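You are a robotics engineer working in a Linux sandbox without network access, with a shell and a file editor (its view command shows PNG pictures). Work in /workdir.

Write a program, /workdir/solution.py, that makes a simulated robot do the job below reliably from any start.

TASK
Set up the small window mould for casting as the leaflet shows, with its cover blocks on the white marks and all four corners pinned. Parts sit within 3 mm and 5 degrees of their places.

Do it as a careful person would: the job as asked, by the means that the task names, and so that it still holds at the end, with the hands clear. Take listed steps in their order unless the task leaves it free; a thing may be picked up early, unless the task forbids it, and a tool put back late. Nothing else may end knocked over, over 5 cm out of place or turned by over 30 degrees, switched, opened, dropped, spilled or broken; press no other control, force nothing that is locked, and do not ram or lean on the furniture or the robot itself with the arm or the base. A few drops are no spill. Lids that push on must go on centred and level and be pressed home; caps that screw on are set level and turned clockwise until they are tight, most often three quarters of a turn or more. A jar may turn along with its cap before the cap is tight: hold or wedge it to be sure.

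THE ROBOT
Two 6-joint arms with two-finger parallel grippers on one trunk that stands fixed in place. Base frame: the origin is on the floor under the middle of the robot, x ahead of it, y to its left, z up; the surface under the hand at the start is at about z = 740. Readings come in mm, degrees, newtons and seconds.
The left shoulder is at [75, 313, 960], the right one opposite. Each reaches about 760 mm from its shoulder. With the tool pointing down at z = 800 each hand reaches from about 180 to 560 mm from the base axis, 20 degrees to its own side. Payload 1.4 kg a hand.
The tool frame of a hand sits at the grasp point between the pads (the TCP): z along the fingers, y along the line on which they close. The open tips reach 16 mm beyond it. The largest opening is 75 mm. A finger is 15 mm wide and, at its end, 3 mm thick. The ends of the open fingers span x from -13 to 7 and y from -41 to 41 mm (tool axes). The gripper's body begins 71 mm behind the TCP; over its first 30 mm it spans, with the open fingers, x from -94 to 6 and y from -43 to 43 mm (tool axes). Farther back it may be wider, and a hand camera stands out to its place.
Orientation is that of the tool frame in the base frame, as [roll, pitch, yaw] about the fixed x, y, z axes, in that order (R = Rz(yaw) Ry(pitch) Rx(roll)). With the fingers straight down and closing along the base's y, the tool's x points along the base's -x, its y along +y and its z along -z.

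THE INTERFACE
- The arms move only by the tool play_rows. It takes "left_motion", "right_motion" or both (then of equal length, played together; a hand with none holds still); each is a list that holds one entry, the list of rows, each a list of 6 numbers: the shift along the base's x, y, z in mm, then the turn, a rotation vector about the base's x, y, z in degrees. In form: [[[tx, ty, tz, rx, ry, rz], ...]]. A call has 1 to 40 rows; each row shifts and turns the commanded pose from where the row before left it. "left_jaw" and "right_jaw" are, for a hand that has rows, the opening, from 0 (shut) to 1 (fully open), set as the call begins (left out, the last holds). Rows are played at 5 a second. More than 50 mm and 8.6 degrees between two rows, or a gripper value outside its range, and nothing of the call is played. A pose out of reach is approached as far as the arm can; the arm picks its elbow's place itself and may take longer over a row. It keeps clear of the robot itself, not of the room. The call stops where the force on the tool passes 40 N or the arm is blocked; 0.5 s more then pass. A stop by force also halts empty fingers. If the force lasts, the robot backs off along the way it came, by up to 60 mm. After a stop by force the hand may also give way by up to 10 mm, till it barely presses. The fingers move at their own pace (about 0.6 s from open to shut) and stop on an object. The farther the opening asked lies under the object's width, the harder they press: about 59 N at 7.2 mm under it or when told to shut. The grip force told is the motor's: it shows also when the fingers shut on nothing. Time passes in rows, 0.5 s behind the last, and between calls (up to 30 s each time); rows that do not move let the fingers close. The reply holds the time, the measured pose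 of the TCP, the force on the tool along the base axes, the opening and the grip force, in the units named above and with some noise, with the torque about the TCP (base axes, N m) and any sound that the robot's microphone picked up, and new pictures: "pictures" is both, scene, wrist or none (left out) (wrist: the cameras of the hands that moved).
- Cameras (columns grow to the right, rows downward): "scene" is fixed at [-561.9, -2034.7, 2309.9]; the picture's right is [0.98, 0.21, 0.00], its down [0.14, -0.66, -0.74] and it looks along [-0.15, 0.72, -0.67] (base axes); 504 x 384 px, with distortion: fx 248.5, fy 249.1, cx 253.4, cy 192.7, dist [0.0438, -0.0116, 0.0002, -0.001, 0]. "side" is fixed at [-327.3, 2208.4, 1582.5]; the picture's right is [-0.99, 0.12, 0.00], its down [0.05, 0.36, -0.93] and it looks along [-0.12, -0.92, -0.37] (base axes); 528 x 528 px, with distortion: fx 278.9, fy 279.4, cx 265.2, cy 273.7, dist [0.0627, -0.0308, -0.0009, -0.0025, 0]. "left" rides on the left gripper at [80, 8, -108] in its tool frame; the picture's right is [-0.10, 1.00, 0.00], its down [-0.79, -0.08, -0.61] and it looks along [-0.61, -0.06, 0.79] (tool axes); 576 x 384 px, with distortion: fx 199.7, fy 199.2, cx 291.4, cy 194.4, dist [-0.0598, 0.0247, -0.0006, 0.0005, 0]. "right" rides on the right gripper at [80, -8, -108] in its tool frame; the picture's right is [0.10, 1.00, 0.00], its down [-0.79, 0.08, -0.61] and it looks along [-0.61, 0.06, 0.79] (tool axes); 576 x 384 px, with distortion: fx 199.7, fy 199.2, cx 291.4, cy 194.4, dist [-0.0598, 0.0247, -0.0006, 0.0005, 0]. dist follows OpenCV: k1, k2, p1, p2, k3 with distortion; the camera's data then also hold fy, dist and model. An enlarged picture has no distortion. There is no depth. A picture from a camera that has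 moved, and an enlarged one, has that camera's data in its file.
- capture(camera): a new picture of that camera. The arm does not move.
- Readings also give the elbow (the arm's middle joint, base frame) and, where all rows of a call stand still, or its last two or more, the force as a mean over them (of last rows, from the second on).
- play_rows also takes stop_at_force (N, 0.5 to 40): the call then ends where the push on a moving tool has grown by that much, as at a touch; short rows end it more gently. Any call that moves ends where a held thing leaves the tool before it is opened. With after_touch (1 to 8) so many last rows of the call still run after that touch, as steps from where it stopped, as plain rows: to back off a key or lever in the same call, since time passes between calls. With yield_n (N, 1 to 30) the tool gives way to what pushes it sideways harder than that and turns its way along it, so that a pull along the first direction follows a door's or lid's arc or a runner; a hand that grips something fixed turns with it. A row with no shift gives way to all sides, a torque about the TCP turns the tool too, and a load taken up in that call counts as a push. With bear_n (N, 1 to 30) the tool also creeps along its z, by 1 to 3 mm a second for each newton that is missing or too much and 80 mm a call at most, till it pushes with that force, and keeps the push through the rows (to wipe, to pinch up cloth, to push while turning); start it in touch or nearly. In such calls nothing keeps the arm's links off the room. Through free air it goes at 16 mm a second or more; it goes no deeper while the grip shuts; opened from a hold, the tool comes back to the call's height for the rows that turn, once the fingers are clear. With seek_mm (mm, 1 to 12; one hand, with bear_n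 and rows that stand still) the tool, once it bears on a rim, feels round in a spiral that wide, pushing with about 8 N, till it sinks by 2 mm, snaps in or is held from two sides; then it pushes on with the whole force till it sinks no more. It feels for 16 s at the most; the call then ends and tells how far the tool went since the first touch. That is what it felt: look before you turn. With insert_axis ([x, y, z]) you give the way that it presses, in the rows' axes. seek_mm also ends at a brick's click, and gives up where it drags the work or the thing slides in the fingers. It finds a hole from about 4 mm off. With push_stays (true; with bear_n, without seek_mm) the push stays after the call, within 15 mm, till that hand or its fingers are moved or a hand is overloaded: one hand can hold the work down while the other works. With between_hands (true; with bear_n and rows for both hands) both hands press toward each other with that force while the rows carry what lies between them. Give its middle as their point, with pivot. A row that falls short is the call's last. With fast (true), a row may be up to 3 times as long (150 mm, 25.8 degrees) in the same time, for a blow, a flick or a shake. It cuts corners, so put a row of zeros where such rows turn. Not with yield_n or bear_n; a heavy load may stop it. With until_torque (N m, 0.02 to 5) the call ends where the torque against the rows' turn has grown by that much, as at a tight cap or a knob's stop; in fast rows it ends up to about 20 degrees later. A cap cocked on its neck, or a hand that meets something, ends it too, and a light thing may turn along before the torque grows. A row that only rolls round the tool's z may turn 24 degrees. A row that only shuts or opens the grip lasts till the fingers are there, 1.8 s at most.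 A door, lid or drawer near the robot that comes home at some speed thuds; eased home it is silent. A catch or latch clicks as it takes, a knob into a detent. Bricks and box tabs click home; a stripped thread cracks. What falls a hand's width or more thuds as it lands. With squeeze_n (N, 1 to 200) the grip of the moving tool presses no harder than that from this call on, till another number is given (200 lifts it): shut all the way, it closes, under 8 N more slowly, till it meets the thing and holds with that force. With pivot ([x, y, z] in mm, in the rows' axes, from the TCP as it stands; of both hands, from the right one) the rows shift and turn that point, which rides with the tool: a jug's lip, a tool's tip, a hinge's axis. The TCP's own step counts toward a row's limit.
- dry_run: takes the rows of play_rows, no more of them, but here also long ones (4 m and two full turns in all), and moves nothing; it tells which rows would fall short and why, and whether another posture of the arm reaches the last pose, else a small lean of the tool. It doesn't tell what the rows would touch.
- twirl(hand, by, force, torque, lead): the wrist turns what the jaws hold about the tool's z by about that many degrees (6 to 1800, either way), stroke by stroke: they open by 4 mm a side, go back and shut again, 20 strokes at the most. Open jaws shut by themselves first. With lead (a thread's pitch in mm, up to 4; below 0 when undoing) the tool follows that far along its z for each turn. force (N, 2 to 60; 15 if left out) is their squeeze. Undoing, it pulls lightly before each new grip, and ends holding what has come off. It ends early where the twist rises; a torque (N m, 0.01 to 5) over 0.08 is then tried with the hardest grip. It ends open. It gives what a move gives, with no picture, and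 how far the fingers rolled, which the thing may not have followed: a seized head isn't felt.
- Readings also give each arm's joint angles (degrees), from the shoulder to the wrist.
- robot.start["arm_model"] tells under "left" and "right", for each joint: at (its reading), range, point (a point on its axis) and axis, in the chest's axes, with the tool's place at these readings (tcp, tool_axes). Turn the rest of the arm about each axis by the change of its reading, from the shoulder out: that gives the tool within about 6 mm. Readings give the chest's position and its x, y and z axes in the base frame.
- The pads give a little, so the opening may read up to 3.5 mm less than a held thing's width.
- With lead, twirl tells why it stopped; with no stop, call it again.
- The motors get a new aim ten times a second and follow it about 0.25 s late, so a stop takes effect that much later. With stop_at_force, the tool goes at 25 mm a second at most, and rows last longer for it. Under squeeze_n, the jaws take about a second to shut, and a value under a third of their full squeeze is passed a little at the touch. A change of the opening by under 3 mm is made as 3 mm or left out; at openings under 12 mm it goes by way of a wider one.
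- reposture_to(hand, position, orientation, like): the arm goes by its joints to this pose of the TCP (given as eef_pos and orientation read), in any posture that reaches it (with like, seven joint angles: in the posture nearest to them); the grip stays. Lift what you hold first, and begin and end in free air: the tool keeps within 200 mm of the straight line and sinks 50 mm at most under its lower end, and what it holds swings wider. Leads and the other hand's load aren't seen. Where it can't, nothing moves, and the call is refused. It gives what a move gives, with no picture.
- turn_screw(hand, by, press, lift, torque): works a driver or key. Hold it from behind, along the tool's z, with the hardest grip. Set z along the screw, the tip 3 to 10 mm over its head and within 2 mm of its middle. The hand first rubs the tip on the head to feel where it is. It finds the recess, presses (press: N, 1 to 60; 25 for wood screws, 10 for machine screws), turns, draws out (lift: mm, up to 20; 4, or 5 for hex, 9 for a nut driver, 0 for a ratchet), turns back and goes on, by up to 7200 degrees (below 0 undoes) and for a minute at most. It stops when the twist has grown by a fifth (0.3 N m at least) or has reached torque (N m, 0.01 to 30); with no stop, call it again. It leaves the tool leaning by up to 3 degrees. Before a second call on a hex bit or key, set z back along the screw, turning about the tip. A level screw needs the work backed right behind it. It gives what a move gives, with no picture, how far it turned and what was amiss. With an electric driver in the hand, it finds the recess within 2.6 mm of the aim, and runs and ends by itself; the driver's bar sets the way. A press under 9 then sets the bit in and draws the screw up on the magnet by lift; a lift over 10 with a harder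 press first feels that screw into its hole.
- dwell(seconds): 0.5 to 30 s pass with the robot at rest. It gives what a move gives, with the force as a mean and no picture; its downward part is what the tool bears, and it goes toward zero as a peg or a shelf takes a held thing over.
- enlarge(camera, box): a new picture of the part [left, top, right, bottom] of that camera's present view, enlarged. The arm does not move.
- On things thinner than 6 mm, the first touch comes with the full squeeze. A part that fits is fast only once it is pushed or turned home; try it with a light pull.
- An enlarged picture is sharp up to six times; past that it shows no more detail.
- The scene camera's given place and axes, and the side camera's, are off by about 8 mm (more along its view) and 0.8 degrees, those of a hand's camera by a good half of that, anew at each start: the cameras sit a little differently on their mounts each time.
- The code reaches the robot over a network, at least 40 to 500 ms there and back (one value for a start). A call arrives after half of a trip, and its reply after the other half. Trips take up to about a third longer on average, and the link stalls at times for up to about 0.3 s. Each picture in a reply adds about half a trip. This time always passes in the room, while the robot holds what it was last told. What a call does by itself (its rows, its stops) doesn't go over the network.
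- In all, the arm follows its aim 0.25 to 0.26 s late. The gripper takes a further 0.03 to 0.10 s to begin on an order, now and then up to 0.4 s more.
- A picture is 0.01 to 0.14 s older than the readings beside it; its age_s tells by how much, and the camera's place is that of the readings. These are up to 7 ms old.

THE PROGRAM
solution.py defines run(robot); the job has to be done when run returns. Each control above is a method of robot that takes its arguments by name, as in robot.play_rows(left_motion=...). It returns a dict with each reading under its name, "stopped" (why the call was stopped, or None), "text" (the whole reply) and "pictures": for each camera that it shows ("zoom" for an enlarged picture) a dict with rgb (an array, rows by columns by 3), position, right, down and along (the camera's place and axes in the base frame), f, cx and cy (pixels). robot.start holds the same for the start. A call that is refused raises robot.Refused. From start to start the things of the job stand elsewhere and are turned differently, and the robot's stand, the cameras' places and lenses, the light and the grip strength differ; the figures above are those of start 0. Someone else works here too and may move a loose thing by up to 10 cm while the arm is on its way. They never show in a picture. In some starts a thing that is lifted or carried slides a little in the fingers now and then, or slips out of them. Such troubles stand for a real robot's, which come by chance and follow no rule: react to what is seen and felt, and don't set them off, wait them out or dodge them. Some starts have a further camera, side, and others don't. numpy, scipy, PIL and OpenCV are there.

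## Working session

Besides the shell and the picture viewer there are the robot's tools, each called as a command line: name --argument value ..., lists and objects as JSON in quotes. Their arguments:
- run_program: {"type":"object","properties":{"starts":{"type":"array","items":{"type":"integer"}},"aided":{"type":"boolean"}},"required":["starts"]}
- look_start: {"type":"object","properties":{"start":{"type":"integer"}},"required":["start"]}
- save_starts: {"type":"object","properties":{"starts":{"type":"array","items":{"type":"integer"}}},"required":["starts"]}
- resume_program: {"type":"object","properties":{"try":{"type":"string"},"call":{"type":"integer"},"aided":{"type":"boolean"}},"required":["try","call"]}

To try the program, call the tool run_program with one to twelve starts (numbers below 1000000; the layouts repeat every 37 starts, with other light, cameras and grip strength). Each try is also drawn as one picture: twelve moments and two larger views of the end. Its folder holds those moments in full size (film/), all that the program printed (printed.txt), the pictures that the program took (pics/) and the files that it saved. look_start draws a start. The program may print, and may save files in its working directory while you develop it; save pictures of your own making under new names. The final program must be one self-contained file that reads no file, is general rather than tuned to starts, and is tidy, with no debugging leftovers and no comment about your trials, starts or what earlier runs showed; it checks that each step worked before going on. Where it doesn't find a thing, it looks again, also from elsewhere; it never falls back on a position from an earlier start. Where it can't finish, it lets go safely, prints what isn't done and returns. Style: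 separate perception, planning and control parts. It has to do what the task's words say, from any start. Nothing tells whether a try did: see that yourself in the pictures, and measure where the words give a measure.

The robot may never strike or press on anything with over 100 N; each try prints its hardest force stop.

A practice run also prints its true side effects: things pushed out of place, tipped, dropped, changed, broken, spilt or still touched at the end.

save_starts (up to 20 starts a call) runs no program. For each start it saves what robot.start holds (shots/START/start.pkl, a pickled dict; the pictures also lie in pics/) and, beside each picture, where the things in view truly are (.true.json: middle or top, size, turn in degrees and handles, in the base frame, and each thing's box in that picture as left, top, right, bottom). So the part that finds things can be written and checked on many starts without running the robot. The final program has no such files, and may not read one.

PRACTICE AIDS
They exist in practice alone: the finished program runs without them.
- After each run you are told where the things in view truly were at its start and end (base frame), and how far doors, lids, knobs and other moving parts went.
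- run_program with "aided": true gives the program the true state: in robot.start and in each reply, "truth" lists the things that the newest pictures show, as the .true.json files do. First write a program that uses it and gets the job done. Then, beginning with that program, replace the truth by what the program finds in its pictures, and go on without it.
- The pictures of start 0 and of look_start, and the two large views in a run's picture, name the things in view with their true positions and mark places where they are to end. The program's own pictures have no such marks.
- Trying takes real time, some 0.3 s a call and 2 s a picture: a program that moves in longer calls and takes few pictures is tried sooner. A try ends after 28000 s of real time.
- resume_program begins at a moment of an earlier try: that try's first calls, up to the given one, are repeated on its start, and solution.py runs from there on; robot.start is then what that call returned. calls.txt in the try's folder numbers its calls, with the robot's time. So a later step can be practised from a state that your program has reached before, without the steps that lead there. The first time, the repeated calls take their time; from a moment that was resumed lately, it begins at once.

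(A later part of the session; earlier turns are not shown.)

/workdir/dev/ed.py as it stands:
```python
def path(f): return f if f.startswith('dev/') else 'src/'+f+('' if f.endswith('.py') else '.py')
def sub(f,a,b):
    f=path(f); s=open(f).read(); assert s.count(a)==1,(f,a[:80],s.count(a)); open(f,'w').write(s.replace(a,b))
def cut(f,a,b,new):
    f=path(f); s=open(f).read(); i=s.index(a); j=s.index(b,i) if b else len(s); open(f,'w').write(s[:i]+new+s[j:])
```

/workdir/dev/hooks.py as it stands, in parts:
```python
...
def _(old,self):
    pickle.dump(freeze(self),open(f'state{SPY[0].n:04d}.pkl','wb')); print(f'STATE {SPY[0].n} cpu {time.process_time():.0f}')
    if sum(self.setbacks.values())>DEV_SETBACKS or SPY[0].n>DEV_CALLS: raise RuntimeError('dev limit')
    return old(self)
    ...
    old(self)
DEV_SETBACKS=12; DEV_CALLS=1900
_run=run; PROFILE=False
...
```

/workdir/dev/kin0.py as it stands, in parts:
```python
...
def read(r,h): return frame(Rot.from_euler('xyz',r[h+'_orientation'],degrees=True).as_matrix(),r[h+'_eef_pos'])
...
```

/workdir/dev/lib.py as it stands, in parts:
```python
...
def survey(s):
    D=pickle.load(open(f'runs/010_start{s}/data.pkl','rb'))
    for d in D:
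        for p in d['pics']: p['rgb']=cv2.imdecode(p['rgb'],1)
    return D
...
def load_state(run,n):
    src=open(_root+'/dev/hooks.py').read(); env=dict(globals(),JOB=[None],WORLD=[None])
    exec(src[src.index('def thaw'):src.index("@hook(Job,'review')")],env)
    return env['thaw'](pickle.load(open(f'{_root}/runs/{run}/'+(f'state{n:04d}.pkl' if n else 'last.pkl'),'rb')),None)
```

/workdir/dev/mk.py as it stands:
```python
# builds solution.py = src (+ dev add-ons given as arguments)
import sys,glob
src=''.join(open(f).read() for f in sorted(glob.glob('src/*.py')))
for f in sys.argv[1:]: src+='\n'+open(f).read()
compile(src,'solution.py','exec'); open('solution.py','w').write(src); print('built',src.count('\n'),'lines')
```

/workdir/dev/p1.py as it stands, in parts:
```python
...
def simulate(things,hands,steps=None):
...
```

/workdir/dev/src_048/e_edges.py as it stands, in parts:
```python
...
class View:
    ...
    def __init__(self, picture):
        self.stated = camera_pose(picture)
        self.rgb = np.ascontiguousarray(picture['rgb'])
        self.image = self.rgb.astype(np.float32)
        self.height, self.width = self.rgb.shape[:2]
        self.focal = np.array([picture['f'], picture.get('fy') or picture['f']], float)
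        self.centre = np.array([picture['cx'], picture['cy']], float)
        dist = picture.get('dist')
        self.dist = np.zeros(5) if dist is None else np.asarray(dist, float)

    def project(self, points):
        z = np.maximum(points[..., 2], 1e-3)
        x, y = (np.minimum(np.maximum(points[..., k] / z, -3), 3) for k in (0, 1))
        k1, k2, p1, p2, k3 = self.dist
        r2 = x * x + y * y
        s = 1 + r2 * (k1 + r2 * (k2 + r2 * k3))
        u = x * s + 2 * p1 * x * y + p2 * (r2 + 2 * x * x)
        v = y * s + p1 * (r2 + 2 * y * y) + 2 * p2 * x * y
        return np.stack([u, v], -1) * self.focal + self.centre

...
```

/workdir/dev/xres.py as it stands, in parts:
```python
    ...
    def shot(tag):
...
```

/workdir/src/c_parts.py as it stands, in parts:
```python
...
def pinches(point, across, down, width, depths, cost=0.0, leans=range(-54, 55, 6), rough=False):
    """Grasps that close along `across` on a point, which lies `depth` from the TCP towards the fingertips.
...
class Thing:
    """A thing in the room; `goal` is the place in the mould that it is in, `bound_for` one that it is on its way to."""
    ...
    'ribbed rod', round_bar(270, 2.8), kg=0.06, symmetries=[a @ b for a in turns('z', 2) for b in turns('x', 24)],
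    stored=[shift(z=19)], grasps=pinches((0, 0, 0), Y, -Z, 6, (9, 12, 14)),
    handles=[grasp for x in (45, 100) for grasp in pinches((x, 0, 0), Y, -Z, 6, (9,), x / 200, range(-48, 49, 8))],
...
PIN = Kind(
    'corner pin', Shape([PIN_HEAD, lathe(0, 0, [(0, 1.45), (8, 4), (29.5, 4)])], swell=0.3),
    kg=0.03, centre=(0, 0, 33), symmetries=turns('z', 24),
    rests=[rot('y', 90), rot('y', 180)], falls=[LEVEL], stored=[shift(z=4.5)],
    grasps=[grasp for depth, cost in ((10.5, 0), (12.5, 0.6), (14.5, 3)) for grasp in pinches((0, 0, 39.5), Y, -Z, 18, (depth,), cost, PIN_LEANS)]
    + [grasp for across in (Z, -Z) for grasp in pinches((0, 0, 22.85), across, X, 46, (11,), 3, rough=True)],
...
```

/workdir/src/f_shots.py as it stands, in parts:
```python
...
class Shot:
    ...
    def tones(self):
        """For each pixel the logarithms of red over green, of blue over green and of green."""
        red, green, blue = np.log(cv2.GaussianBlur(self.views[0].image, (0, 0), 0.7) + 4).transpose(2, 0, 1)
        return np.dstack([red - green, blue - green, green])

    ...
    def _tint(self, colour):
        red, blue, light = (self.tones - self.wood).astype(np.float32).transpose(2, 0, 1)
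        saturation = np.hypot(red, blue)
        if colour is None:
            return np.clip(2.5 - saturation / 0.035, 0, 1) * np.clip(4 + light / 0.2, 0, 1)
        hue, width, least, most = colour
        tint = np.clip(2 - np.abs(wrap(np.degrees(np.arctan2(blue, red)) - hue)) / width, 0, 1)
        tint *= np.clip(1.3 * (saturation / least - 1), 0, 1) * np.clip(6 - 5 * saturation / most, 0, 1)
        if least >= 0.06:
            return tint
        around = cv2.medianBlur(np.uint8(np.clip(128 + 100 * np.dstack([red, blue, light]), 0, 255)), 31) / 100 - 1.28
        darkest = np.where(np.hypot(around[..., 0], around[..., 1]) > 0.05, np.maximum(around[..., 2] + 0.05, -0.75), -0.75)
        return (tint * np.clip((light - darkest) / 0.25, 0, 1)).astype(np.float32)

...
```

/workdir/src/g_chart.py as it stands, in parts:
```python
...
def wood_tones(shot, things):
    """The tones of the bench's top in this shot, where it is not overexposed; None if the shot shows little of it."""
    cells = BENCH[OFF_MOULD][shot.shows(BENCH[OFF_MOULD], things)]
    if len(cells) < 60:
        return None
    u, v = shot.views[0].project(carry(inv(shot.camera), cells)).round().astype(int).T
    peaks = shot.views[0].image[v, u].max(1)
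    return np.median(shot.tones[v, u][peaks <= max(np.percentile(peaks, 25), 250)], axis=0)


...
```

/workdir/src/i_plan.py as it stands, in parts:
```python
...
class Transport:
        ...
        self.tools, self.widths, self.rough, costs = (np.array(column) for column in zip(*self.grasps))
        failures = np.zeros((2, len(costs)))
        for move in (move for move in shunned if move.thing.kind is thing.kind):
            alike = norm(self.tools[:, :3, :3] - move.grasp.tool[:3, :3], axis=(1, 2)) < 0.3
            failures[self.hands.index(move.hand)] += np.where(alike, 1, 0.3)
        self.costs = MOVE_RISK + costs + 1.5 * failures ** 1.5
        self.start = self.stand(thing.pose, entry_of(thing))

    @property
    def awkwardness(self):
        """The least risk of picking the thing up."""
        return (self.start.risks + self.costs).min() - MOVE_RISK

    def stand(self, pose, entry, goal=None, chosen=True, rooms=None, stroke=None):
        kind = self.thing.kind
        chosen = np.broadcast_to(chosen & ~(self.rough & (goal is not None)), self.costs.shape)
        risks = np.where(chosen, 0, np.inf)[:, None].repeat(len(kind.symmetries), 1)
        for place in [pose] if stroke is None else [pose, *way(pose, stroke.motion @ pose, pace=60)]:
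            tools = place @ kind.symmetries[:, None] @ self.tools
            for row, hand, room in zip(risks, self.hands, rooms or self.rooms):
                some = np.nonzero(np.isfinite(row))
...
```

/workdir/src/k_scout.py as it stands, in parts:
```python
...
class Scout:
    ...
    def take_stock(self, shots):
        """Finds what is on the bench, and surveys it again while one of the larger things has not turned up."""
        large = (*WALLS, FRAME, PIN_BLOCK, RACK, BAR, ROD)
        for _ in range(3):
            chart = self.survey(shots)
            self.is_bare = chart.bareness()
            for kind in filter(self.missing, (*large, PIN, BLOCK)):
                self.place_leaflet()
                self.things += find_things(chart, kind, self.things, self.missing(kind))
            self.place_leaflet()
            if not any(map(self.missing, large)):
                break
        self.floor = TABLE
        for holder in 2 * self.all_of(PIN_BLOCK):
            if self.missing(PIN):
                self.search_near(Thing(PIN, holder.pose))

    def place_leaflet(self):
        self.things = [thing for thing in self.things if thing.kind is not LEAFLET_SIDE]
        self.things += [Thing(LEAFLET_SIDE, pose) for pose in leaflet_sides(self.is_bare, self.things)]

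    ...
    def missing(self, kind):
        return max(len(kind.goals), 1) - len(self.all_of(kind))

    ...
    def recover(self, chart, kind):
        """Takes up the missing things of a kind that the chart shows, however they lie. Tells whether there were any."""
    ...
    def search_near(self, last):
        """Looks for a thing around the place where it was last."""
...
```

```bash
cd /workdir && export OMP_NUM_THREADS=1; cat > dev/ee.py <<'E'
from ed import *
sub('e_edges',"        self.image = self.rgb.astype(np.float32)\n","")
sub('e_edges','''    def project(self, points):''','''    @property
    def image(self):
        return self.rgb.astype(np.float32)

    def project(self, points):''')
sub('f_shots',"return np.dstack([red - green, blue - green, green])","return np.dstack([red - green, blue - green, green]).astype(np.float16)")
sub('f_shots',"(self.tones - self.wood).astype(np.float32).transpose","(self.tones.astype(np.float32) - self.wood).transpose")
sub('g_chart',"peaks = shot.views[0].image[v, u].max(1)","peaks = shot.views[0].rgb[v, u].max(1)")
sub('g_chart',"np.median(shot.tones[v, u][peaks","np.median(shot.tones[v, u].astype(np.float32)[peaks")
sub('c_parts',"grasps=pinches((0, 0, 0), Y, -Z, 6, (9, 12, 14)),","grasps=pinches((0, 0, 0), Y, -Z, 6, (9, 12, 13)) + pinches((0, 0, 0), Y, -Z, 6, (14,), 1),")
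sub('k_scout','''                self.search_near(Thing(PIN, holder.pose))
''','''                self.search_near(Thing(PIN, holder.pose))
        if self.missing(PIN):
            self.recover(self.survey({}, True), PIN)
''')
sub('dev/hooks.py',"DEV_SETBACKS=12; DEV_CALLS=1900","DEV_SETBACKS=24; DEV_CALLS=2000")
sub('dev/hooks.py',"cpu {time.process_time():.0f}')","cpu {time.process_time():.0f} mem {__import__(\"resource\").getrusage(0).ru_maxrss//1000}')")
E
python dev/ee.py; python dev/q3.py | cut -c1-220; cat > dev/t7.py <<'E'
import sys; sys.path.insert(0,'dev')
from lib import *
import p1
for run in sys.argv[1:]:
    n=int(sorted(glob.glob(f'runs/{run}/state*'))[0][-8:-4]); J=load_state(run,n); J.place_leaflet()
    print(run,p1.simulate(J.things,J.hands))
E
K=1 python dev/t7.py 049_start107 049_start108 049_start96 049_start92 | cut -c1-300
```

```text
049_start100 48 230.072
[('side of the leaflet stand', np.float64(114.0)), ('side of the leaflet stand', np.float64(-145.0))] [array([285., 281.,   4.]), array([266., 166.,   4.]), array([234., 349.,   4.])]
[(np.float32(0.83), array([434., 284.,   4.]), True)]
[(30, 739, 0.42), (40, 546, 0.45), (63, 448, 0.65), (71, 326, 0.8), (73, 392, 0.61), (75, 383, 0.76), (77, 494, 0.56), (79, 431, 0.68), (81, 414, 0.67), (83, 470, 0.6), (85, 508, 0.59), (88, 496, 0.48), (90, 506, 0.44), 
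[(array([266., 166.,   4.]), array([0.89, 0.84])), (array([286., 282.,   4.]), array([0.9 , 0.79])), (array([433., 276.,   4.]), array([0.76, 0.83])), (array([232., 348.,   4.]), array([0.75, 0.79]))] 322.088
049_start79 32 377.592
[('side of the leaflet stand', np.float64(220.0)), ('side of the leaflet stand', np.float64(-70.0))] [array([ 139., -275.,    3.]), array([ 196., -274.,    3.]), array([ 192., -176.,    3.])]
[(np.float32(0.69), array([ 401., -236.,    3.]), True)]
[(13, 748, 0.38), (17, 761, 0.37), (19, 480, 0.52), (21, 474, 0.56), (30, 733, 0.32), (46, 538, 0.53), (52, 404, 0.54), (75, 566, 0.54)]
[(array([ 139., -275.,    3.]), array([0.89, 0.76])), (array([ 392., -232.,    3.]), array([0.89, 0.69])), (array([ 196., -274.,    3.]), array([0.83, 0.76])), (array([ 192., -176.,    3.]), array([0.87, 0.64]))] 377.592
049_start107 ['ribbe: l5.2(32,12) l5.1(46,12)']
049_start108 ['ribbe: r19.8(15,15)>0,-22 l15.7(12,44)>273,62 l16.0(43,43)>273,62 l16.0(43,43)>273,62 l16.0(43,43)>273,62 l16.0(43,43)>273,62 l16.0(43,43)>273,62 l16.0(43,43)>273,62 l16.0(43,43)>273,62 l16.0(43,43)>273,62 l16.0(43,43)>273,62 l16.0(43,43)>273,62 l16.0(43,43)>273,62 l16.0(43,43)>273,62
049_start96 ['ribbe: r4.8(15,0) r4.4(0,0)']
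049_start92 ['ribbe: l5.3(46,12) r7.5(60,6)']
```

```bash
cd /workdir && cp -r src dev/src_050 && python dev/mk.py dev/hooks.py && python -c "import ast;ast.parse(open('solution.py').read())" && wc -l solution.py
```

```text
built 3066 lines
3066 solution.py
```

run_program --starts '[116,137,127,143,114,111,113,115,117,118,120,122]'

```text
start 116: the program ran to its end; ended at 3386 s after 1091 calls; force stops 0; side effects: none; picture: runs/050_start116/film.png
truly, at the start (base frame, mm): cover block middle [576.0, -174.0, 748.0], turned -133.0 degrees; cover block middle [773.0, -132.0, 748.0], turned -149.0 degrees; cover block middle [520.0, -176.0, 748.0], turned 90.0 degrees; cover block middle [573.0, -77.0, 748.0], turned 122.0 degrees; short grille bar middle [364.0, -125.0, 762.0], turned -7.0 degrees; short grille bar middle [359.0, -163.0, 762.0], turned -7.0 degrees; short grille bar middle [355.0, -200.0, 762.0], turned -7.0 degrees; short grille bar middle [351.0, -238.0, 762.0], turned -7.0 degrees; ribbed rod middle [346.0, -276.0, 759.0], turned -7.0 degrees; ribbed rod middle [342.0, -314.0, 759.0], turned -7.0 degrees; core frame middle [638.0, 94.0, 749.0], turned -84.0 degrees; long mould wall middle [487.0, 460.0, 765.0], turned 5.0 degrees; long mould wall middle [395.0, 518.0, 765.0], turned 0.0 degrees; short mould wall middle [375.0, 327.0, 767.0], turned 0.0 degrees; short mould wall middle [376.0, 396.0, 767.0], turned -1.0 degrees; corner pin middle [361.0, 598.0, 749.0], turned 165.0 degrees
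truly, at the end (base frame, mm): cover block middle [473.0, 0.0, 753.0], turned -90.0 degrees; cover block middle [473.0, 200.0, 753.0], turned 90.0 degrees; short grille bar middle [378.0, 33.0, 770.0], turned 0.0 degrees; short grille bar middle [379.0, 122.0, 770.0], turned 0.0 degrees; short grille bar middle [382.0, 167.0, 770.0], turned 0.0 degrees; short grille bar middle [381.0, 77.0, 770.0], turned 0.0 degrees; ribbed rod middle [288.0, 99.0, 758.0], turned 90.0 degrees; ribbed rod middle [473.0, 100.0, 758.0], turned -90.0 degrees; core frame middle [380.0, 100.0, 786.0], turned -90.0 degrees; long mould wall middle [507.0, 99.0, 770.0], turned -90.0 degrees; long mould wall middle [254.0, 100.0, 770.0], turned 90.0 degrees; short mould wall middle [380.0, -64.0, 772.0], turned 180.0 degrees; short mould wall middle [380.0, 263.0, 772.0], turned 0.0 degrees; corner pin middle [508.0, -65.0, 791.0], turned 58.0 degrees; corner pin middle [509.0, 264.0, 791.0], turned 16.0 degrees; bar rest middle [353.0, -221.0, 751.0], turned -97.0 degrees
STATE 1090 cpu 221 mem 261
calls 1091 t 3386.0 cpu 219 placed 19
wall {'reposture_to': 1, 'nreposture_to': 2, 'play_rows': 1504, 'nplay_rows': 747, 'play_rowsP': 228, 'nplay_rowsP': 192, 'enlarge': 107, 'nenlarge': 150}

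start 137: the program ran to its end; ended at 2815 s after 936 calls; force stops 0; side effects: none; picture: runs/050_start137/film.png
truly, at the start (base frame, mm): cover block middle [305.0, -520.0, 748.0], turned -171.0 degrees; cover block middle [565.0, -176.0, 748.0], turned 62.0 degrees; cover block middle [522.0, -483.0, 748.0], turned -110.0 degrees; cover block middle [542.0, -272.0, 748.0], turned -19.0 degrees; short grille bar middle [292.0, -225.0, 762.0], turned -6.0 degrees; short grille bar middle [288.0, -263.0, 762.0], turned -6.0 degrees; short grille bar middle [284.0, -301.0, 762.0], turned -6.0 degrees; short grille bar middle [280.0, -339.0, 762.0], turned -6.0 degrees; ribbed rod middle [276.0, -376.0, 759.0], turned -6.0 degrees; ribbed rod middle [272.0, -414.0, 759.0], turned -6.0 degrees; core frame middle [576.0, 13.0, 749.0], turned -88.0 degrees; long mould wall middle [344.0, 342.0, 765.0], turned -1.0 degrees; long mould wall middle [409.0, 459.0, 765.0], turned 3.0 degrees; short mould wall middle [337.0, 236.0, 767.0], turned -4.0 degrees; short mould wall middle [309.0, 293.0, 767.0], turned -2.0 degrees; corner pin middle [624.0, 277.0, 749.0], turned -125.0 degrees
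truly, at the end (base frame, mm): cover block middle [238.0, 99.0, 753.0], turned -90.0 degrees; cover block middle [424.0, 99.0, 753.0], turned -90.0 degrees; cover block middle [237.0, -100.0, 753.0], turned -90.0 degrees; short grille bar middle [330.0, 66.0, 770.0], turned 0.0 degrees; short grille bar middle [329.0, 22.0, 770.0], turned 0.0 degrees; short grille bar middle [328.0, -66.0, 770.0], turned 0.0 degrees; short grille bar middle [328.0, -22.0, 770.0], turned 0.0 degrees; ribbed rod middle [238.0, 0.0, 758.0], turned 90.0 degrees; ribbed rod middle [423.0, 0.0, 758.0], turned -90.0 degrees; core frame middle [330.0, 0.0, 786.0], turned -90.0 degrees; long mould wall middle [456.0, 0.0, 770.0], turned -90.0 degrees; long mould wall middle [204.0, -1.0, 770.0], turned 90.0 degrees; short mould wall middle [329.0, -164.0, 772.0], turned -180.0 degrees; short mould wall middle [331.0, 162.0, 772.0], turned 0.0 degrees; corner pin middle [457.0, -165.0, 791.0], turned 101.0 degrees; corner pin middle [459.0, 164.0, 791.0], turned -8.0 degrees
STATE 935 cpu 200 mem 262
calls 936 t 2815.2 cpu 198 placed 19
wall {'reposture_to': 1, 'nreposture_to': 2, 'play_rows': 1302, 'nplay_rows': 634, 'play_rowsP': 200, 'nplay_rowsP': 170, 'enlarge': 85, 'nenlarge': 130}

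start 127: the program ran to its end; ended at 1228 s after 358 calls; force stops 0; side effects: none; picture: runs/050_start127/film.png
truly, at the start (base frame, mm): cover block middle [531.0, -364.0, 748.0], turned 101.0 degrees; cover block middle [697.0, -343.0, 748.0], turned 91.0 degrees; cover block middle [769.0, -167.0, 748.0], turned -116.0 degrees; cover block middle [652.0, -360.0, 748.0], turned 23.0 degrees; short grille bar middle [435.0, -122.0, 762.0], turned 4.0 degrees; short grille bar middle [437.0, -160.0, 762.0], turned 4.0 degrees; short grille bar middle [440.0, -198.0, 762.0], turned 4.0 degrees; short grille bar middle [442.0, -236.0, 762.0], turned 4.0 degrees; ribbed rod middle [445.0, -274.0, 759.0], turned 4.0 degrees; ribbed rod middle [447.0, -312.0, 759.0], turned 4.0 degrees; core frame middle [745.0, 32.0, 749.0], turned -94.0 degrees; long mould wall middle [495.0, 459.0, 765.0], turned 0.0 degrees; long mould wall middle [529.0, 635.0, 765.0], turned 178.0 degrees; short mould wall middle [439.0, 322.0, 767.0], turned -1.0 degrees; short mould wall middle [440.0, 534.0, 767.0], turned -4.0 degrees; corner pin middle [808.0, 258.0, 749.0], turned -52.0 degrees
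truly, at the end (base frame, mm): short grille bar middle [435.0, -122.0, 762.0], turned 4.0 degrees; short grille bar middle [437.0, -160.0, 762.0], turned 4.0 degrees; short grille bar middle [440.0, -198.0, 762.0], turned 4.0 degrees; short grille bar middle [442.0, -236.0, 762.0], turned 4.0 degrees; ribbed rod middle [654.0, 287.0, 743.0], turned -58.0 degrees; ribbed rod middle [446.0, -312.0, 759.0], turned 4.0 degrees; core frame middle [745.0, 32.0, 749.0], turned -94.0 degrees; long mould wall middle [495.0, 459.0, 765.0], turned 0.0 degrees; long mould wall middle [529.0, 635.0, 765.0], turned 178.0 degrees; short mould wall middle [439.0, 322.0, 767.0], turned -1.0 degrees; short mould wall middle [440.0, 534.0, 767.0], turned -4.0 degrees; corner pin middle [650.0, 553.0, 749.0], turned 43.0 degrees; bar rest middle [441.0, -217.0, 751.0], turned -86.0 degrees
Not done: 4 of 4 x corner pin
calls 358 t 1228.0 cpu 137 placed 4
wall {'reposture_to': 1, 'nreposture_to': 2, 'play_rows': 581, 'nplay_rows': 241, 'play_rowsP': 114, 'nplay_rowsP': 79, 'enlarge': 36, 'nenlarge': 36}

start 143: the program ran to its end; ended at 4798 s after 1540 calls; force stops 0; side effects: none; picture: runs/050_start143/film.png
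truly, at the start (base frame, mm): cover block middle [716.0, -173.0, 748.0], turned -123.0 degrees; cover block middle [430.0, -498.0, 748.0], turned -10.0 degrees; cover block middle [631.0, -521.0, 748.0], turned 142.0 degrees; cover block middle [697.0, -367.0, 748.0], turned -22.0 degrees; short grille bar middle [465.0, -243.0, 762.0], turned -3.0 degrees; short grille bar middle [463.0, -281.0, 762.0], turned -3.0 degrees; short grille bar middle [461.0, -319.0, 762.0], turned -3.0 degrees; short grille bar middle [459.0, -357.0, 762.0], turned -3.0 degrees; ribbed rod middle [457.0, -395.0, 759.0], turned -3.0 degrees; ribbed rod middle [455.0, -433.0, 759.0], turned -3.0 degrees; core frame middle [710.0, 9.0, 749.0], turned -90.0 degrees; long mould wall middle [434.0, 353.0, 765.0], turned 2.0 degrees; long mould wall middle [501.0, 508.0, 765.0], turned -176.0 degrees; short mould wall middle [424.0, 233.0, 767.0], turned 4.0 degrees; short mould wall middle [409.0, 290.0, 767.0], turned 2.0 degrees; corner pin middle [652.0, 343.0, 749.0], turned -115.0 degrees
truly, at the end (base frame, mm): cover block middle [338.0, 101.0, 753.0], turned -90.0 degrees; short grille bar middle [431.0, 22.0, 770.0], turned 0.0 degrees; short grille bar middle [428.0, -66.0, 770.0], turned 0.0 degrees; short grille bar middle [430.0, 65.0, 770.0], turned 0.0 degrees; short grille bar middle [430.0, -22.0, 770.0], turned 0.0 degrees; ribbed rod middle [520.0, 1.0, 758.0], turned 90.0 degrees; core frame middle [429.0, 1.0, 786.0], turned -90.0 degrees; long mould wall middle [556.0, 1.0, 770.0], turned -90.0 degrees; long mould wall middle [303.0, 0.0, 770.0], turned 90.0 degrees; short mould wall middle [429.0, 164.0, 772.0], turned 0.0 degrees; short mould wall middle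 [429.0, -162.0, 772.0], turned -180.0 degrees; corner pin middle [557.0, 165.0, 791.0], turned 35.0 degrees; corner pin middle [301.0, -164.0, 791.0], turned 133.0 degrees; corner pin middle [301.0, 165.0, 791.0], turned 22.0 degrees; bar rest middle [460.0, -337.0, 751.0], turned -93.0 degrees
STATE 1539 cpu 384 mem 261
calls 1540 t 4797.4 cpu 382 placed 19
wall {'reposture_to': 1, 'nreposture_to': 3, 'play_rows': 2116, 'nplay_rows': 1080, 'play_rowsP': 273, 'nplay_rowsP': 259, 'enlarge': 109, 'nenlarge': 198}

start 114: the program ran to its end; ended at 3336 s after 1129 calls; force stops 1, the hardest at 40 N; side effects: none; picture: runs/050_start114/film.png
truly, at the start (base frame, mm): cover block middle [536.0, -469.0, 748.0], turned -152.0 degrees; cover block middle [405.0, -507.0, 748.0], turned -169.0 degrees; cover block middle [539.0, -231.0, 748.0], turned -25.0 degrees; cover block middle [630.0, -272.0, 748.0], turned -103.0 degrees; short grille bar middle [382.0, -228.0, 762.0], turned -2.0 degrees; short grille bar middle [380.0, -266.0, 762.0], turned -2.0 degrees; short grille bar middle [379.0, -303.0, 762.0], turned -2.0 degrees; short grille bar middle [378.0, -341.0, 762.0], turned -2.0 degrees; ribbed rod middle [377.0, -379.0, 759.0], turned -2.0 degrees; ribbed rod middle [375.0, -417.0, 759.0], turned -2.0 degrees; core frame middle [692.0, 44.0, 749.0], turned -83.0 degrees; long mould wall middle [439.0, 532.0, 765.0], turned 18.0 degrees; long mould wall middle [439.0, 426.0, 765.0], turned 179.0 degrees; short mould wall middle [419.0, 240.0, 767.0], turned 2.0 degrees; short mould wall middle [388.0, 325.0, 767.0], turned 6.0 degrees; corner pin middle [726.0, 270.0, 749.0], turned -7.0 degrees
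truly, at the end (base frame, mm): short grille bar middle [429.0, 22.0, 770.0], turned 0.0 degrees; short grille bar middle [429.0, 66.0, 770.0], turned 0.0 degrees; short grille bar middle [428.0, -21.0, 770.0], turned 0.0 degrees; short grille bar middle [430.0, -66.0, 770.0], turned 0.0 degrees; core frame middle [430.0, 0.0, 786.0], turned -90.0 degrees; long mould wall middle [557.0, 0.0, 770.0], turned -90.0 degrees; long mould wall middle [304.0, 0.0, 770.0], turned 90.0 degrees; short mould wall middle [431.0, 163.0, 772.0], turned 0.0 degrees; short mould wall middle [431.0, -163.0, 772.0], turned -180.0 degrees; corner pin middle [303.0, -164.0, 791.0], turned 24.0 degrees; corner pin middle [558.0, -165.0, 791.0], turned 62.0 degrees; bar rest middle [378.0, -324.0, 751.0], turned -92.0 degrees
STATE 1128 cpu 245 mem 261
calls 1129 t 3335.4 cpu 243 placed 19
wall {'reposture_to': 1, 'nreposture_to': 4, 'play_rows': 1526, 'nplay_rows': 750, 'play_rowsP': 224, 'nplay_rowsP': 201, 'enlarge': 108, 'nenlarge': 174}

start 111: the program ran to its end; ended at 3692 s after 1288 calls; force stops 0; side effects: none; picture: runs/050_start111/film.png
truly, at the start (base frame, mm): cover block middle [469.0, -389.0, 748.0], turned -109.0 degrees; cover block middle [468.0, -134.0, 748.0], turned 119.0 degrees; cover block middle [503.0, -192.0, 748.0], turned 153.0 degrees; cover block middle [374.0, -412.0, 748.0], turned 154.0 degrees; short grille bar middle [259.0, -112.0, 762.0], turned 9.0 degrees; short grille bar middle [265.0, -150.0, 762.0], turned 9.0 degrees; short grille bar middle [271.0, -187.0, 762.0], turned 9.0 degrees; short grille bar middle [277.0, -225.0, 762.0], turned 9.0 degrees; ribbed rod middle [283.0, -262.0, 759.0], turned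 9.0 degrees; ribbed rod middle [288.0, -300.0, 759.0], turned 9.0 degrees; core frame middle [613.0, 77.0, 749.0], turned -91.0 degrees; long mould wall middle [363.0, 503.0, 765.0], turned -4.0 degrees; long mould wall middle [369.0, 589.0, 765.0], turned 180.0 degrees; short mould wall middle [326.0, 393.0, 767.0], turned 6.0 degrees; short mould wall middle [320.0, 448.0, 767.0], turned 0.0 degrees; corner pin middle [405.0, 652.0, 749.0], turned -30.0 degrees
truly, at the end (base frame, mm): cover block middle [422.0, 250.0, 753.0], turned 90.0 degrees; short grille bar middle [328.0, 216.0, 770.0], turned 0.0 degrees; short grille bar middle [328.0, 172.0, 770.0], turned 0.0 degrees; ribbed rod middle [422.0, 149.0, 758.0], turned -90.0 degrees; core frame middle [330.0, 150.0, 786.0], turned -90.0 degrees; long mould wall middle [203.0, 150.0, 770.0], turned 90.0 degrees; long mould wall middle [456.0, 150.0, 770.0], turned -90.0 degrees; short mould wall middle [330.0, 312.0, 772.0], turned 0.0 degrees; short mould wall middle [330.0, -14.0, 772.0], turned -180.0 degrees; corner pin middle [457.0, 314.0, 791.0], turned -12.0 degrees; bar rest middle [274.0, -210.0, 751.0], turned -81.0 degrees; pin block middle [540.0, 415.0, 757.0], turned -90.0 degrees; mould pallet middle [330.0, 150.0, 764.0], turned -90.0 degrees
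STATE 1287 cpu 274 mem 262
calls 1288 t 3691.8 cpu 272 placed 19
wall {'reposture_to': 2, 'nreposture_to': 4, 'play_rows': 1708, 'nplay_rows': 876, 'play_rowsP': 241, 'nplay_rowsP': 220, 'enlarge': 106, 'nenlarge': 188}

start 113: the program ran to its end; ended at 3160 s after 1002 calls; force stops 0; side effects: none; picture: runs/050_start113/film.png
truly, at the start (base frame, mm): cover block middle [562.0, -356.0, 748.0], turned 117.0 degrees; cover block middle [443.0, -134.0, 748.0], turned -31.0 degrees; cover block middle [389.0, -229.0, 748.0], turned -132.0 degrees; cover block middle [352.0, -413.0, 748.0], turned -43.0 degrees; short grille bar middle [241.0, -132.0, 762.0], turned 0.0 degrees; short grille bar middle [241.0, -170.0, 762.0], turned 0.0 degrees; short grille bar middle [241.0, -208.0, 762.0], turned 0.0 degrees; short grille bar middle [241.0, -246.0, 762.0], turned 0.0 degrees; ribbed rod middle [241.0, -284.0, 759.0], turned 0.0 degrees; ribbed rod middle [241.0, -322.0, 759.0], turned 0.0 degrees; core frame middle [591.0, 191.0, 749.0], turned -96.0 degrees; long mould wall middle [378.0, 455.0, 765.0], turned -4.0 degrees; long mould wall middle [341.0, 516.0, 765.0], turned 0.0 degrees; short mould wall middle [284.0, 330.0, 767.0], turned -3.0 degrees; short mould wall middle [319.0, 388.0, 767.0], turned 3.0 degrees; corner pin middle [276.0, 585.0, 749.0], turned -149.0 degrees
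truly, at the end (base frame, mm): cover block middle [238.0, 1.0, 753.0], turned -90.0 degrees; cover block middle [424.0, 200.0, 753.0], turned -90.0 degrees; cover block middle [238.0, 200.0, 753.0], turned -90.0 degrees; short grille bar middle [328.0, 78.0, 770.0], turned 0.0 degrees; short grille bar middle [330.0, 167.0, 770.0], turned 0.0 degrees; short grille bar middle [330.0, 33.0, 770.0], turned 0.0 degrees; short grille bar middle [330.0, 122.0, 770.0], turned 0.0 degrees; ribbed rod middle [238.0, 102.0, 758.0], turned 90.0 degrees; ribbed rod middle [424.0, 101.0, 758.0], turned -90.0 degrees; core frame middle [329.0, 100.0, 786.0], turned -90.0 degrees; long mould wall middle [456.0, 100.0, 770.0], turned -90.0 degrees; long mould wall middle [204.0, 100.0, 770.0], turned 90.0 degrees; short mould wall middle [331.0, 264.0, 772.0], turned 0.0 degrees; short mould wall middle [329.0, -63.0, 772.0], turned 180.0 degrees; corner pin middle [203.0, 265.0, 791.0], turned -87.0 degrees; corner pin middle [202.0, -64.0, 791.0], turned 0.0 degrees
STATE 1001 cpu 215 mem 261
calls 1002 t 3160.0 cpu 213 placed 19
wall {'reposture_to': 1, 'nreposture_to': 3, 'play_rows': 1407, 'nplay_rows': 671, 'play_rowsP': 211, 'nplay_rowsP': 177, 'enlarge': 108, 'nenlarge': 151}

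start 115: the program ran to its end; ended at 4488 s after 1530 calls; force stops 0; side effects: none; picture: runs/050_start115/film.png
truly, at the start (base frame, mm): cover block middle [485.0, -122.0, 748.0], turned 110.0 degrees; cover block middle [570.0, -195.0, 748.0], turned 128.0 degrees; cover block middle [573.0, -122.0, 748.0], turned -166.0 degrees; cover block middle [563.0, -251.0, 748.0], turned -121.0 degrees; short grille bar middle [318.0, -146.0, 762.0], turned 4.0 degrees; short grille bar middle [320.0, -184.0, 762.0], turned 4.0 degrees; short grille bar middle [323.0, -221.0, 762.0], turned 4.0 degrees; short grille bar middle [326.0, -259.0, 762.0], turned 4.0 degrees; ribbed rod middle [328.0, -297.0, 759.0], turned 4.0 degrees; ribbed rod middle [331.0, -335.0, 759.0], turned 4.0 degrees; core frame middle [704.0, 59.0, 749.0], turned -88.0 degrees; long mould wall middle [455.0, 462.0, 765.0], turned 3.0 degrees; long mould wall middle [474.0, 531.0, 765.0], turned 179.0 degrees; short mould wall middle [399.0, 354.0, 767.0], turned 0.0 degrees; short mould wall middle [439.0, 408.0, 767.0], turned 1.0 degrees; corner pin middle [721.0, 218.0, 749.0], turned -4.0 degrees
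truly, at the end (base frame, mm): cover block middle [522.0, 201.0, 753.0], turned -90.0 degrees; cover block middle [335.0, 0.0, 753.0], turned 89.0 degrees; cover block middle [337.0, 201.0, 753.0], turned 89.0 degrees; short grille bar middle [428.0, 33.0, 770.0], turned 0.0 degrees; short grille bar middle [430.0, 78.0, 770.0], turned 0.0 degrees; short grille bar middle [430.0, 122.0, 770.0], turned -180.0 degrees; short grille bar middle [428.0, 166.0, 770.0], turned 0.0 degrees; ribbed rod middle [523.0, 101.0, 758.0], turned 90.0 degrees; ribbed rod middle [336.0, 101.0, 758.0], turned 89.0 degrees; core frame middle [430.0, 100.0, 786.0], turned -90.0 degrees; long mould wall middle [556.0, 100.0, 770.0], turned -90.0 degrees; long mould wall middle [303.0, 99.0, 770.0], turned 90.0 degrees; short mould wall middle [429.0, -64.0, 772.0], turned -180.0 degrees; short mould wall middle [429.0, 262.0, 772.0], turned 0.0 degrees; corner pin middle [557.0, 264.0, 791.0], turned 159.0 degrees; corner pin middle [557.0, -64.0, 791.0], turned 64.0 degrees
Not done: 1 of 4 x corner pin
calls 1530 t 4487.5 cpu 325 placed 18
wall {'reposture_to': 1, 'nreposture_to': 2, 'play_rows': 1854, 'nplay_rows': 1014, 'play_rowsP': 326, 'nplay_rowsP': 333, 'enlarge': 95, 'nenlarge': 181}

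start 117: the program ran to its end; ended at 2967 s after 1060 calls; force stops 1, the hardest at 40 N; side effects: none; picture: runs/050_start117/film.png
truly, at the start (base frame, mm): cover block middle [467.0, -396.0, 748.0], turned -103.0 degrees; cover block middle [636.0, -180.0, 748.0], turned -24.0 degrees; cover block middle [411.0, -499.0, 748.0], turned 17.0 degrees; cover block middle [550.0, -547.0, 748.0], turned 29.0 degrees; short grille bar middle [262.0, -248.0, 762.0], turned 3.0 degrees; short grille bar middle [265.0, -286.0, 762.0], turned 3.0 degrees; short grille bar middle [267.0, -324.0, 762.0], turned 3.0 degrees; short grille bar middle [269.0, -362.0, 762.0], turned 3.0 degrees; ribbed rod middle [272.0, -400.0, 759.0], turned 3.0 degrees; ribbed rod middle [274.0, -438.0, 759.0], turned 3.0 degrees; core frame middle [571.0, -35.0, 749.0], turned -89.0 degrees; long mould wall middle [380.0, 391.0, 765.0], turned 4.0 degrees; long mould wall middle [496.0, 480.0, 765.0], turned -10.0 degrees; short mould wall middle [318.0, 222.0, 767.0], turned 1.0 degrees; short mould wall middle [321.0, 316.0, 767.0], turned 6.0 degrees; corner pin middle [657.0, 371.0, 749.0], turned -146.0 degrees
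truly, at the end (base frame, mm): short grille bar middle [330.0, -66.0, 770.0], turned 0.0 degrees; short grille bar middle [329.0, 66.0, 770.0], turned 0.0 degrees; core frame middle [330.0, -1.0, 786.0], turned -90.0 degrees; long mould wall middle [203.0, -1.0, 770.0], turned 90.0 degrees; long mould wall middle [456.0, -1.0, 770.0], turned -90.0 degrees; short mould wall middle [330.0, -164.0, 772.0], turned 180.0 degrees; short mould wall middle [329.0, 163.0, 772.0], turned 0.0 degrees; corner pin middle [202.0, -164.0, 791.0], turned -60.0 degrees; corner pin middle [457.0, -165.0, 791.0], turned -33.0 degrees; bar rest middle [268.0, -343.0, 751.0], turned -87.0 degrees; pin block middle [540.0, 265.0, 757.0], turned -90.0 degrees
STATE 1059 cpu 180 mem 261
calls 1060 t 2967.1 cpu 178 placed 19
wall {'reposture_to': 1, 'nreposture_to': 3, 'play_rows': 1378, 'nplay_rows': 724, 'play_rowsP': 207, 'nplay_rowsP': 185, 'enlarge': 84, 'nenlarge': 148}

start 118: the program ran to its end; ended at 2883 s after 920 calls; force stops 0; side effects: none; picture: runs/050_start118/film.png
truly, at the start (base frame, mm): cover block middle [424.0, -237.0, 748.0], turned -52.0 degrees; cover block middle [516.0, -320.0, 748.0], turned -5.0 degrees; cover block middle [498.0, -398.0, 748.0], turned 92.0 degrees; cover block middle [531.0, -247.0, 748.0], turned -83.0 degrees; short grille bar middle [225.0, -143.0, 762.0], turned 11.0 degrees; short grille bar middle [232.0, -180.0, 762.0], turned 11.0 degrees; short grille bar middle [239.0, -218.0, 762.0], turned 11.0 degrees; short grille bar middle [246.0, -255.0, 762.0], turned 11.0 degrees; ribbed rod middle [253.0, -292.0, 759.0], turned 11.0 degrees; ribbed rod middle [261.0, -330.0, 759.0], turned 11.0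 degrees; core frame middle [594.0, -9.0, 749.0], turned 97.0 degrees; long mould wall middle [382.0, 464.0, 765.0], turned -4.0 degrees; long mould wall middle [345.0, 519.0, 765.0], turned 0.0 degrees; short mould wall middle [325.0, 339.0, 767.0], turned -7.0 degrees; short mould wall middle [320.0, 398.0, 767.0], turned 0.0 degrees; corner pin middle [664.0, 261.0, 749.0], turned -41.0 degrees
truly, at the end (base frame, mm): cover block middle [423.0, 200.0, 753.0], turned -90.0 degrees; cover block middle [422.0, 2.0, 753.0], turned -90.0 degrees; short grille bar middle [330.0, 167.0, 770.0], turned 0.0 degrees; short grille bar middle [330.0, 35.0, 770.0], turned 0.0 degrees; short grille bar middle [331.0, 122.0, 770.0], turned 0.0 degrees; short grille bar middle [328.0, 79.0, 770.0], turned 0.0 degrees; ribbed rod middle [423.0, 100.0, 758.0], turned 90.0 degrees; core frame middle [330.0, 100.0, 786.0], turned 90.0 degrees; long mould wall middle [457.0, 100.0, 770.0], turned -90.0 degrees; long mould wall middle [203.0, 100.0, 770.0], turned 90.0 degrees; short mould wall middle [329.0, -62.0, 772.0], turned 180.0 degrees; short mould wall middle [330.0, 264.0, 772.0], turned 0.0 degrees; corner pin middle [458.0, 264.0, 791.0], turned 16.0 degrees; bar rest middle [243.0, -238.0, 751.0], turned -79.0 degrees; pin block middle [540.0, 365.0, 757.0], turned -90.0 degrees
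STATE 919 cpu 156 mem 260
calls 920 t 2882.3 cpu 153 placed 19
wall {'reposture_to': 1, 'nreposture_to': 2, 'play_rows': 1308, 'nplay_rows': 616, 'play_rowsP': 200, 'nplay_rowsP': 163, 'enlarge': 107, 'nenlarge': 139}

start 120: the program ran to its end; ended at 3128 s after 1066 calls; force stops 0; side effects: none; picture: runs/050_start120/film.png
truly, at the start (base frame, mm): cover block middle [618.0, -193.0, 748.0], turned -95.0 degrees; cover block middle [444.0, -530.0, 748.0], turned 78.0 degrees; cover block middle [613.0, -255.0, 748.0], turned -131.0 degrees; cover block middle [664.0, -394.0, 748.0], turned -108.0 degrees; short grille bar middle [324.0, -249.0, 762.0], turned -8.0 degrees; short grille bar middle [319.0, -287.0, 762.0], turned -8.0 degrees; short grille bar middle [314.0, -324.0, 762.0], turned -8.0 degrees; short grille bar middle [309.0, -362.0, 762.0], turned -8.0 degrees; ribbed rod middle [303.0, -400.0, 759.0], turned -8.0 degrees; ribbed rod middle [298.0, -437.0, 759.0], turned -8.0 degrees; core frame middle [654.0, 12.0, 749.0], turned -93.0 degrees; long mould wall middle [386.0, 351.0, 765.0], turned 2.0 degrees; long mould wall middle [471.0, 474.0, 765.0], turned 16.0 degrees; short mould wall middle [352.0, 222.0, 767.0], turned 2.0 degrees; short mould wall middle [369.0, 291.0, 767.0], turned 1.0 degrees; corner pin middle [649.0, 359.0, 749.0], turned 23.0 degrees
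truly, at the end (base frame, mm): cover block middle [289.0, -100.0, 753.0], turned 90.0 degrees; short grille bar middle [379.0, 66.0, 770.0], turned 0.0 degrees; short grille bar middle [380.0, 22.0, 770.0], turned 0.0 degrees; short grille bar middle [380.0, -66.0, 770.0], turned 0.0 degrees; short grille bar middle [381.0, -22.0, 770.0], turned 0.0 degrees; ribbed rod middle [288.0, 2.0, 758.0], turned 90.0 degrees; core frame middle [380.0, 0.0, 786.0], turned -90.0 degrees; long mould wall middle [253.0, -1.0, 770.0], turned 90.0 degrees; long mould wall middle [506.0, 0.0, 770.0], turned -90.0 degrees; short mould wall middle [380.0, -162.0, 772.0], turned -180.0 degrees; short mould wall middle [380.0, 162.0, 772.0], turned 0.0 degrees; corner pin middle [252.0, -164.0, 791.0], turned -79.0 degrees; bar rest middle [311.0, -343.0, 751.0], turned -98.0 degrees
STATE 1064 cpu 250 mem 261
calls 1066 t 3127.9 cpu 248 placed 19
wall {'reposture_to': 1, 'nreposture_to': 3, 'play_rows': 1446, 'nplay_rows': 737, 'play_rowsP': 199, 'nplay_rowsP': 178, 'enlarge': 92, 'nenlarge': 148}

start 122: the program ran to its end; ended at 3533 s after 1207 calls; force stops 0; side effects: none; picture: runs/050_start122/film.png
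truly, at the start (base frame, mm): cover block middle [512.0, -462.0, 748.0], turned -163.0 degrees; cover block middle [726.0, -104.0, 748.0], turned -27.0 degrees; cover block middle [539.0, -365.0, 748.0], turned 12.0 degrees; cover block middle [641.0, -50.0, 748.0], turned -151.0 degrees; short grille bar middle [311.0, -163.0, 762.0], turned 9.0 degrees; short grille bar middle [317.0, -201.0, 762.0], turned 9.0 degrees; short grille bar middle [323.0, -238.0, 762.0], turned 9.0 degrees; short grille bar middle [329.0, -276.0, 762.0], turned 9.0 degrees; ribbed rod middle [336.0, -313.0, 759.0], turned 9.0 degrees; ribbed rod middle [342.0, -351.0, 759.0], turned 9.0 degrees; core frame middle [635.0, 100.0, 749.0], turned -90.0 degrees; long mould wall middle [401.0, 461.0, 765.0], turned 0.0 degrees; long mould wall middle [395.0, 518.0, 765.0], turned 0.0 degrees; short mould wall middle [356.0, 320.0, 767.0], turned 3.0 degrees; short mould wall middle [340.0, 405.0, 767.0], turned 0.0 degrees; corner pin middle [562.0, 273.0, 749.0], turned 128.0 degrees
truly, at the end (base frame, mm): cover block middle [474.0, 200.0, 753.0], turned -90.0 degrees; cover block middle [289.0, 0.0, 753.0], turned -90.0 degrees; cover block middle [289.0, 200.0, 753.0], turned 90.0 degrees; short grille bar middle [382.0, 33.0, 770.0], turned 0.0 degrees; short grille bar middle [381.0, 167.0, 770.0], turned 0.0 degrees; short grille bar middle [380.0, 121.0, 770.0], turned 0.0 degrees; short grille bar middle [381.0, 78.0, 770.0], turned 0.0 degrees; ribbed rod middle [289.0, 99.0, 758.0], turned 90.0 degrees; ribbed rod middle [473.0, 99.0, 758.0], turned 90.0 degrees; core frame middle [380.0, 100.0, 786.0], turned -90.0 degrees; long mould wall middle [254.0, 100.0, 770.0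], turned 90.0 degrees; long mould wall middle [506.0, 100.0, 770.0], turned -90.0 degrees; short mould wall middle [379.0, -63.0, 772.0], turned -180.0 degrees; short mould wall middle [381.0, 264.0, 772.0], turned 0.0 degrees; corner pin middle [509.0, 265.0, 791.0], turned 42.0 degrees; corner pin middle [251.0, -64.0, 791.0], turned -49.0 degrees
STATE 1206 cpu 235 mem 260
calls 1207 t 3532.9 cpu 234 placed 19
wall {'reposture_to': 1, 'nreposture_to': 2, 'play_rows': 1584, 'nplay_rows': 833, 'play_rowsP': 227, 'nplay_rowsP': 211, 'enlarge': 94, 'nenlarge': 161}
```

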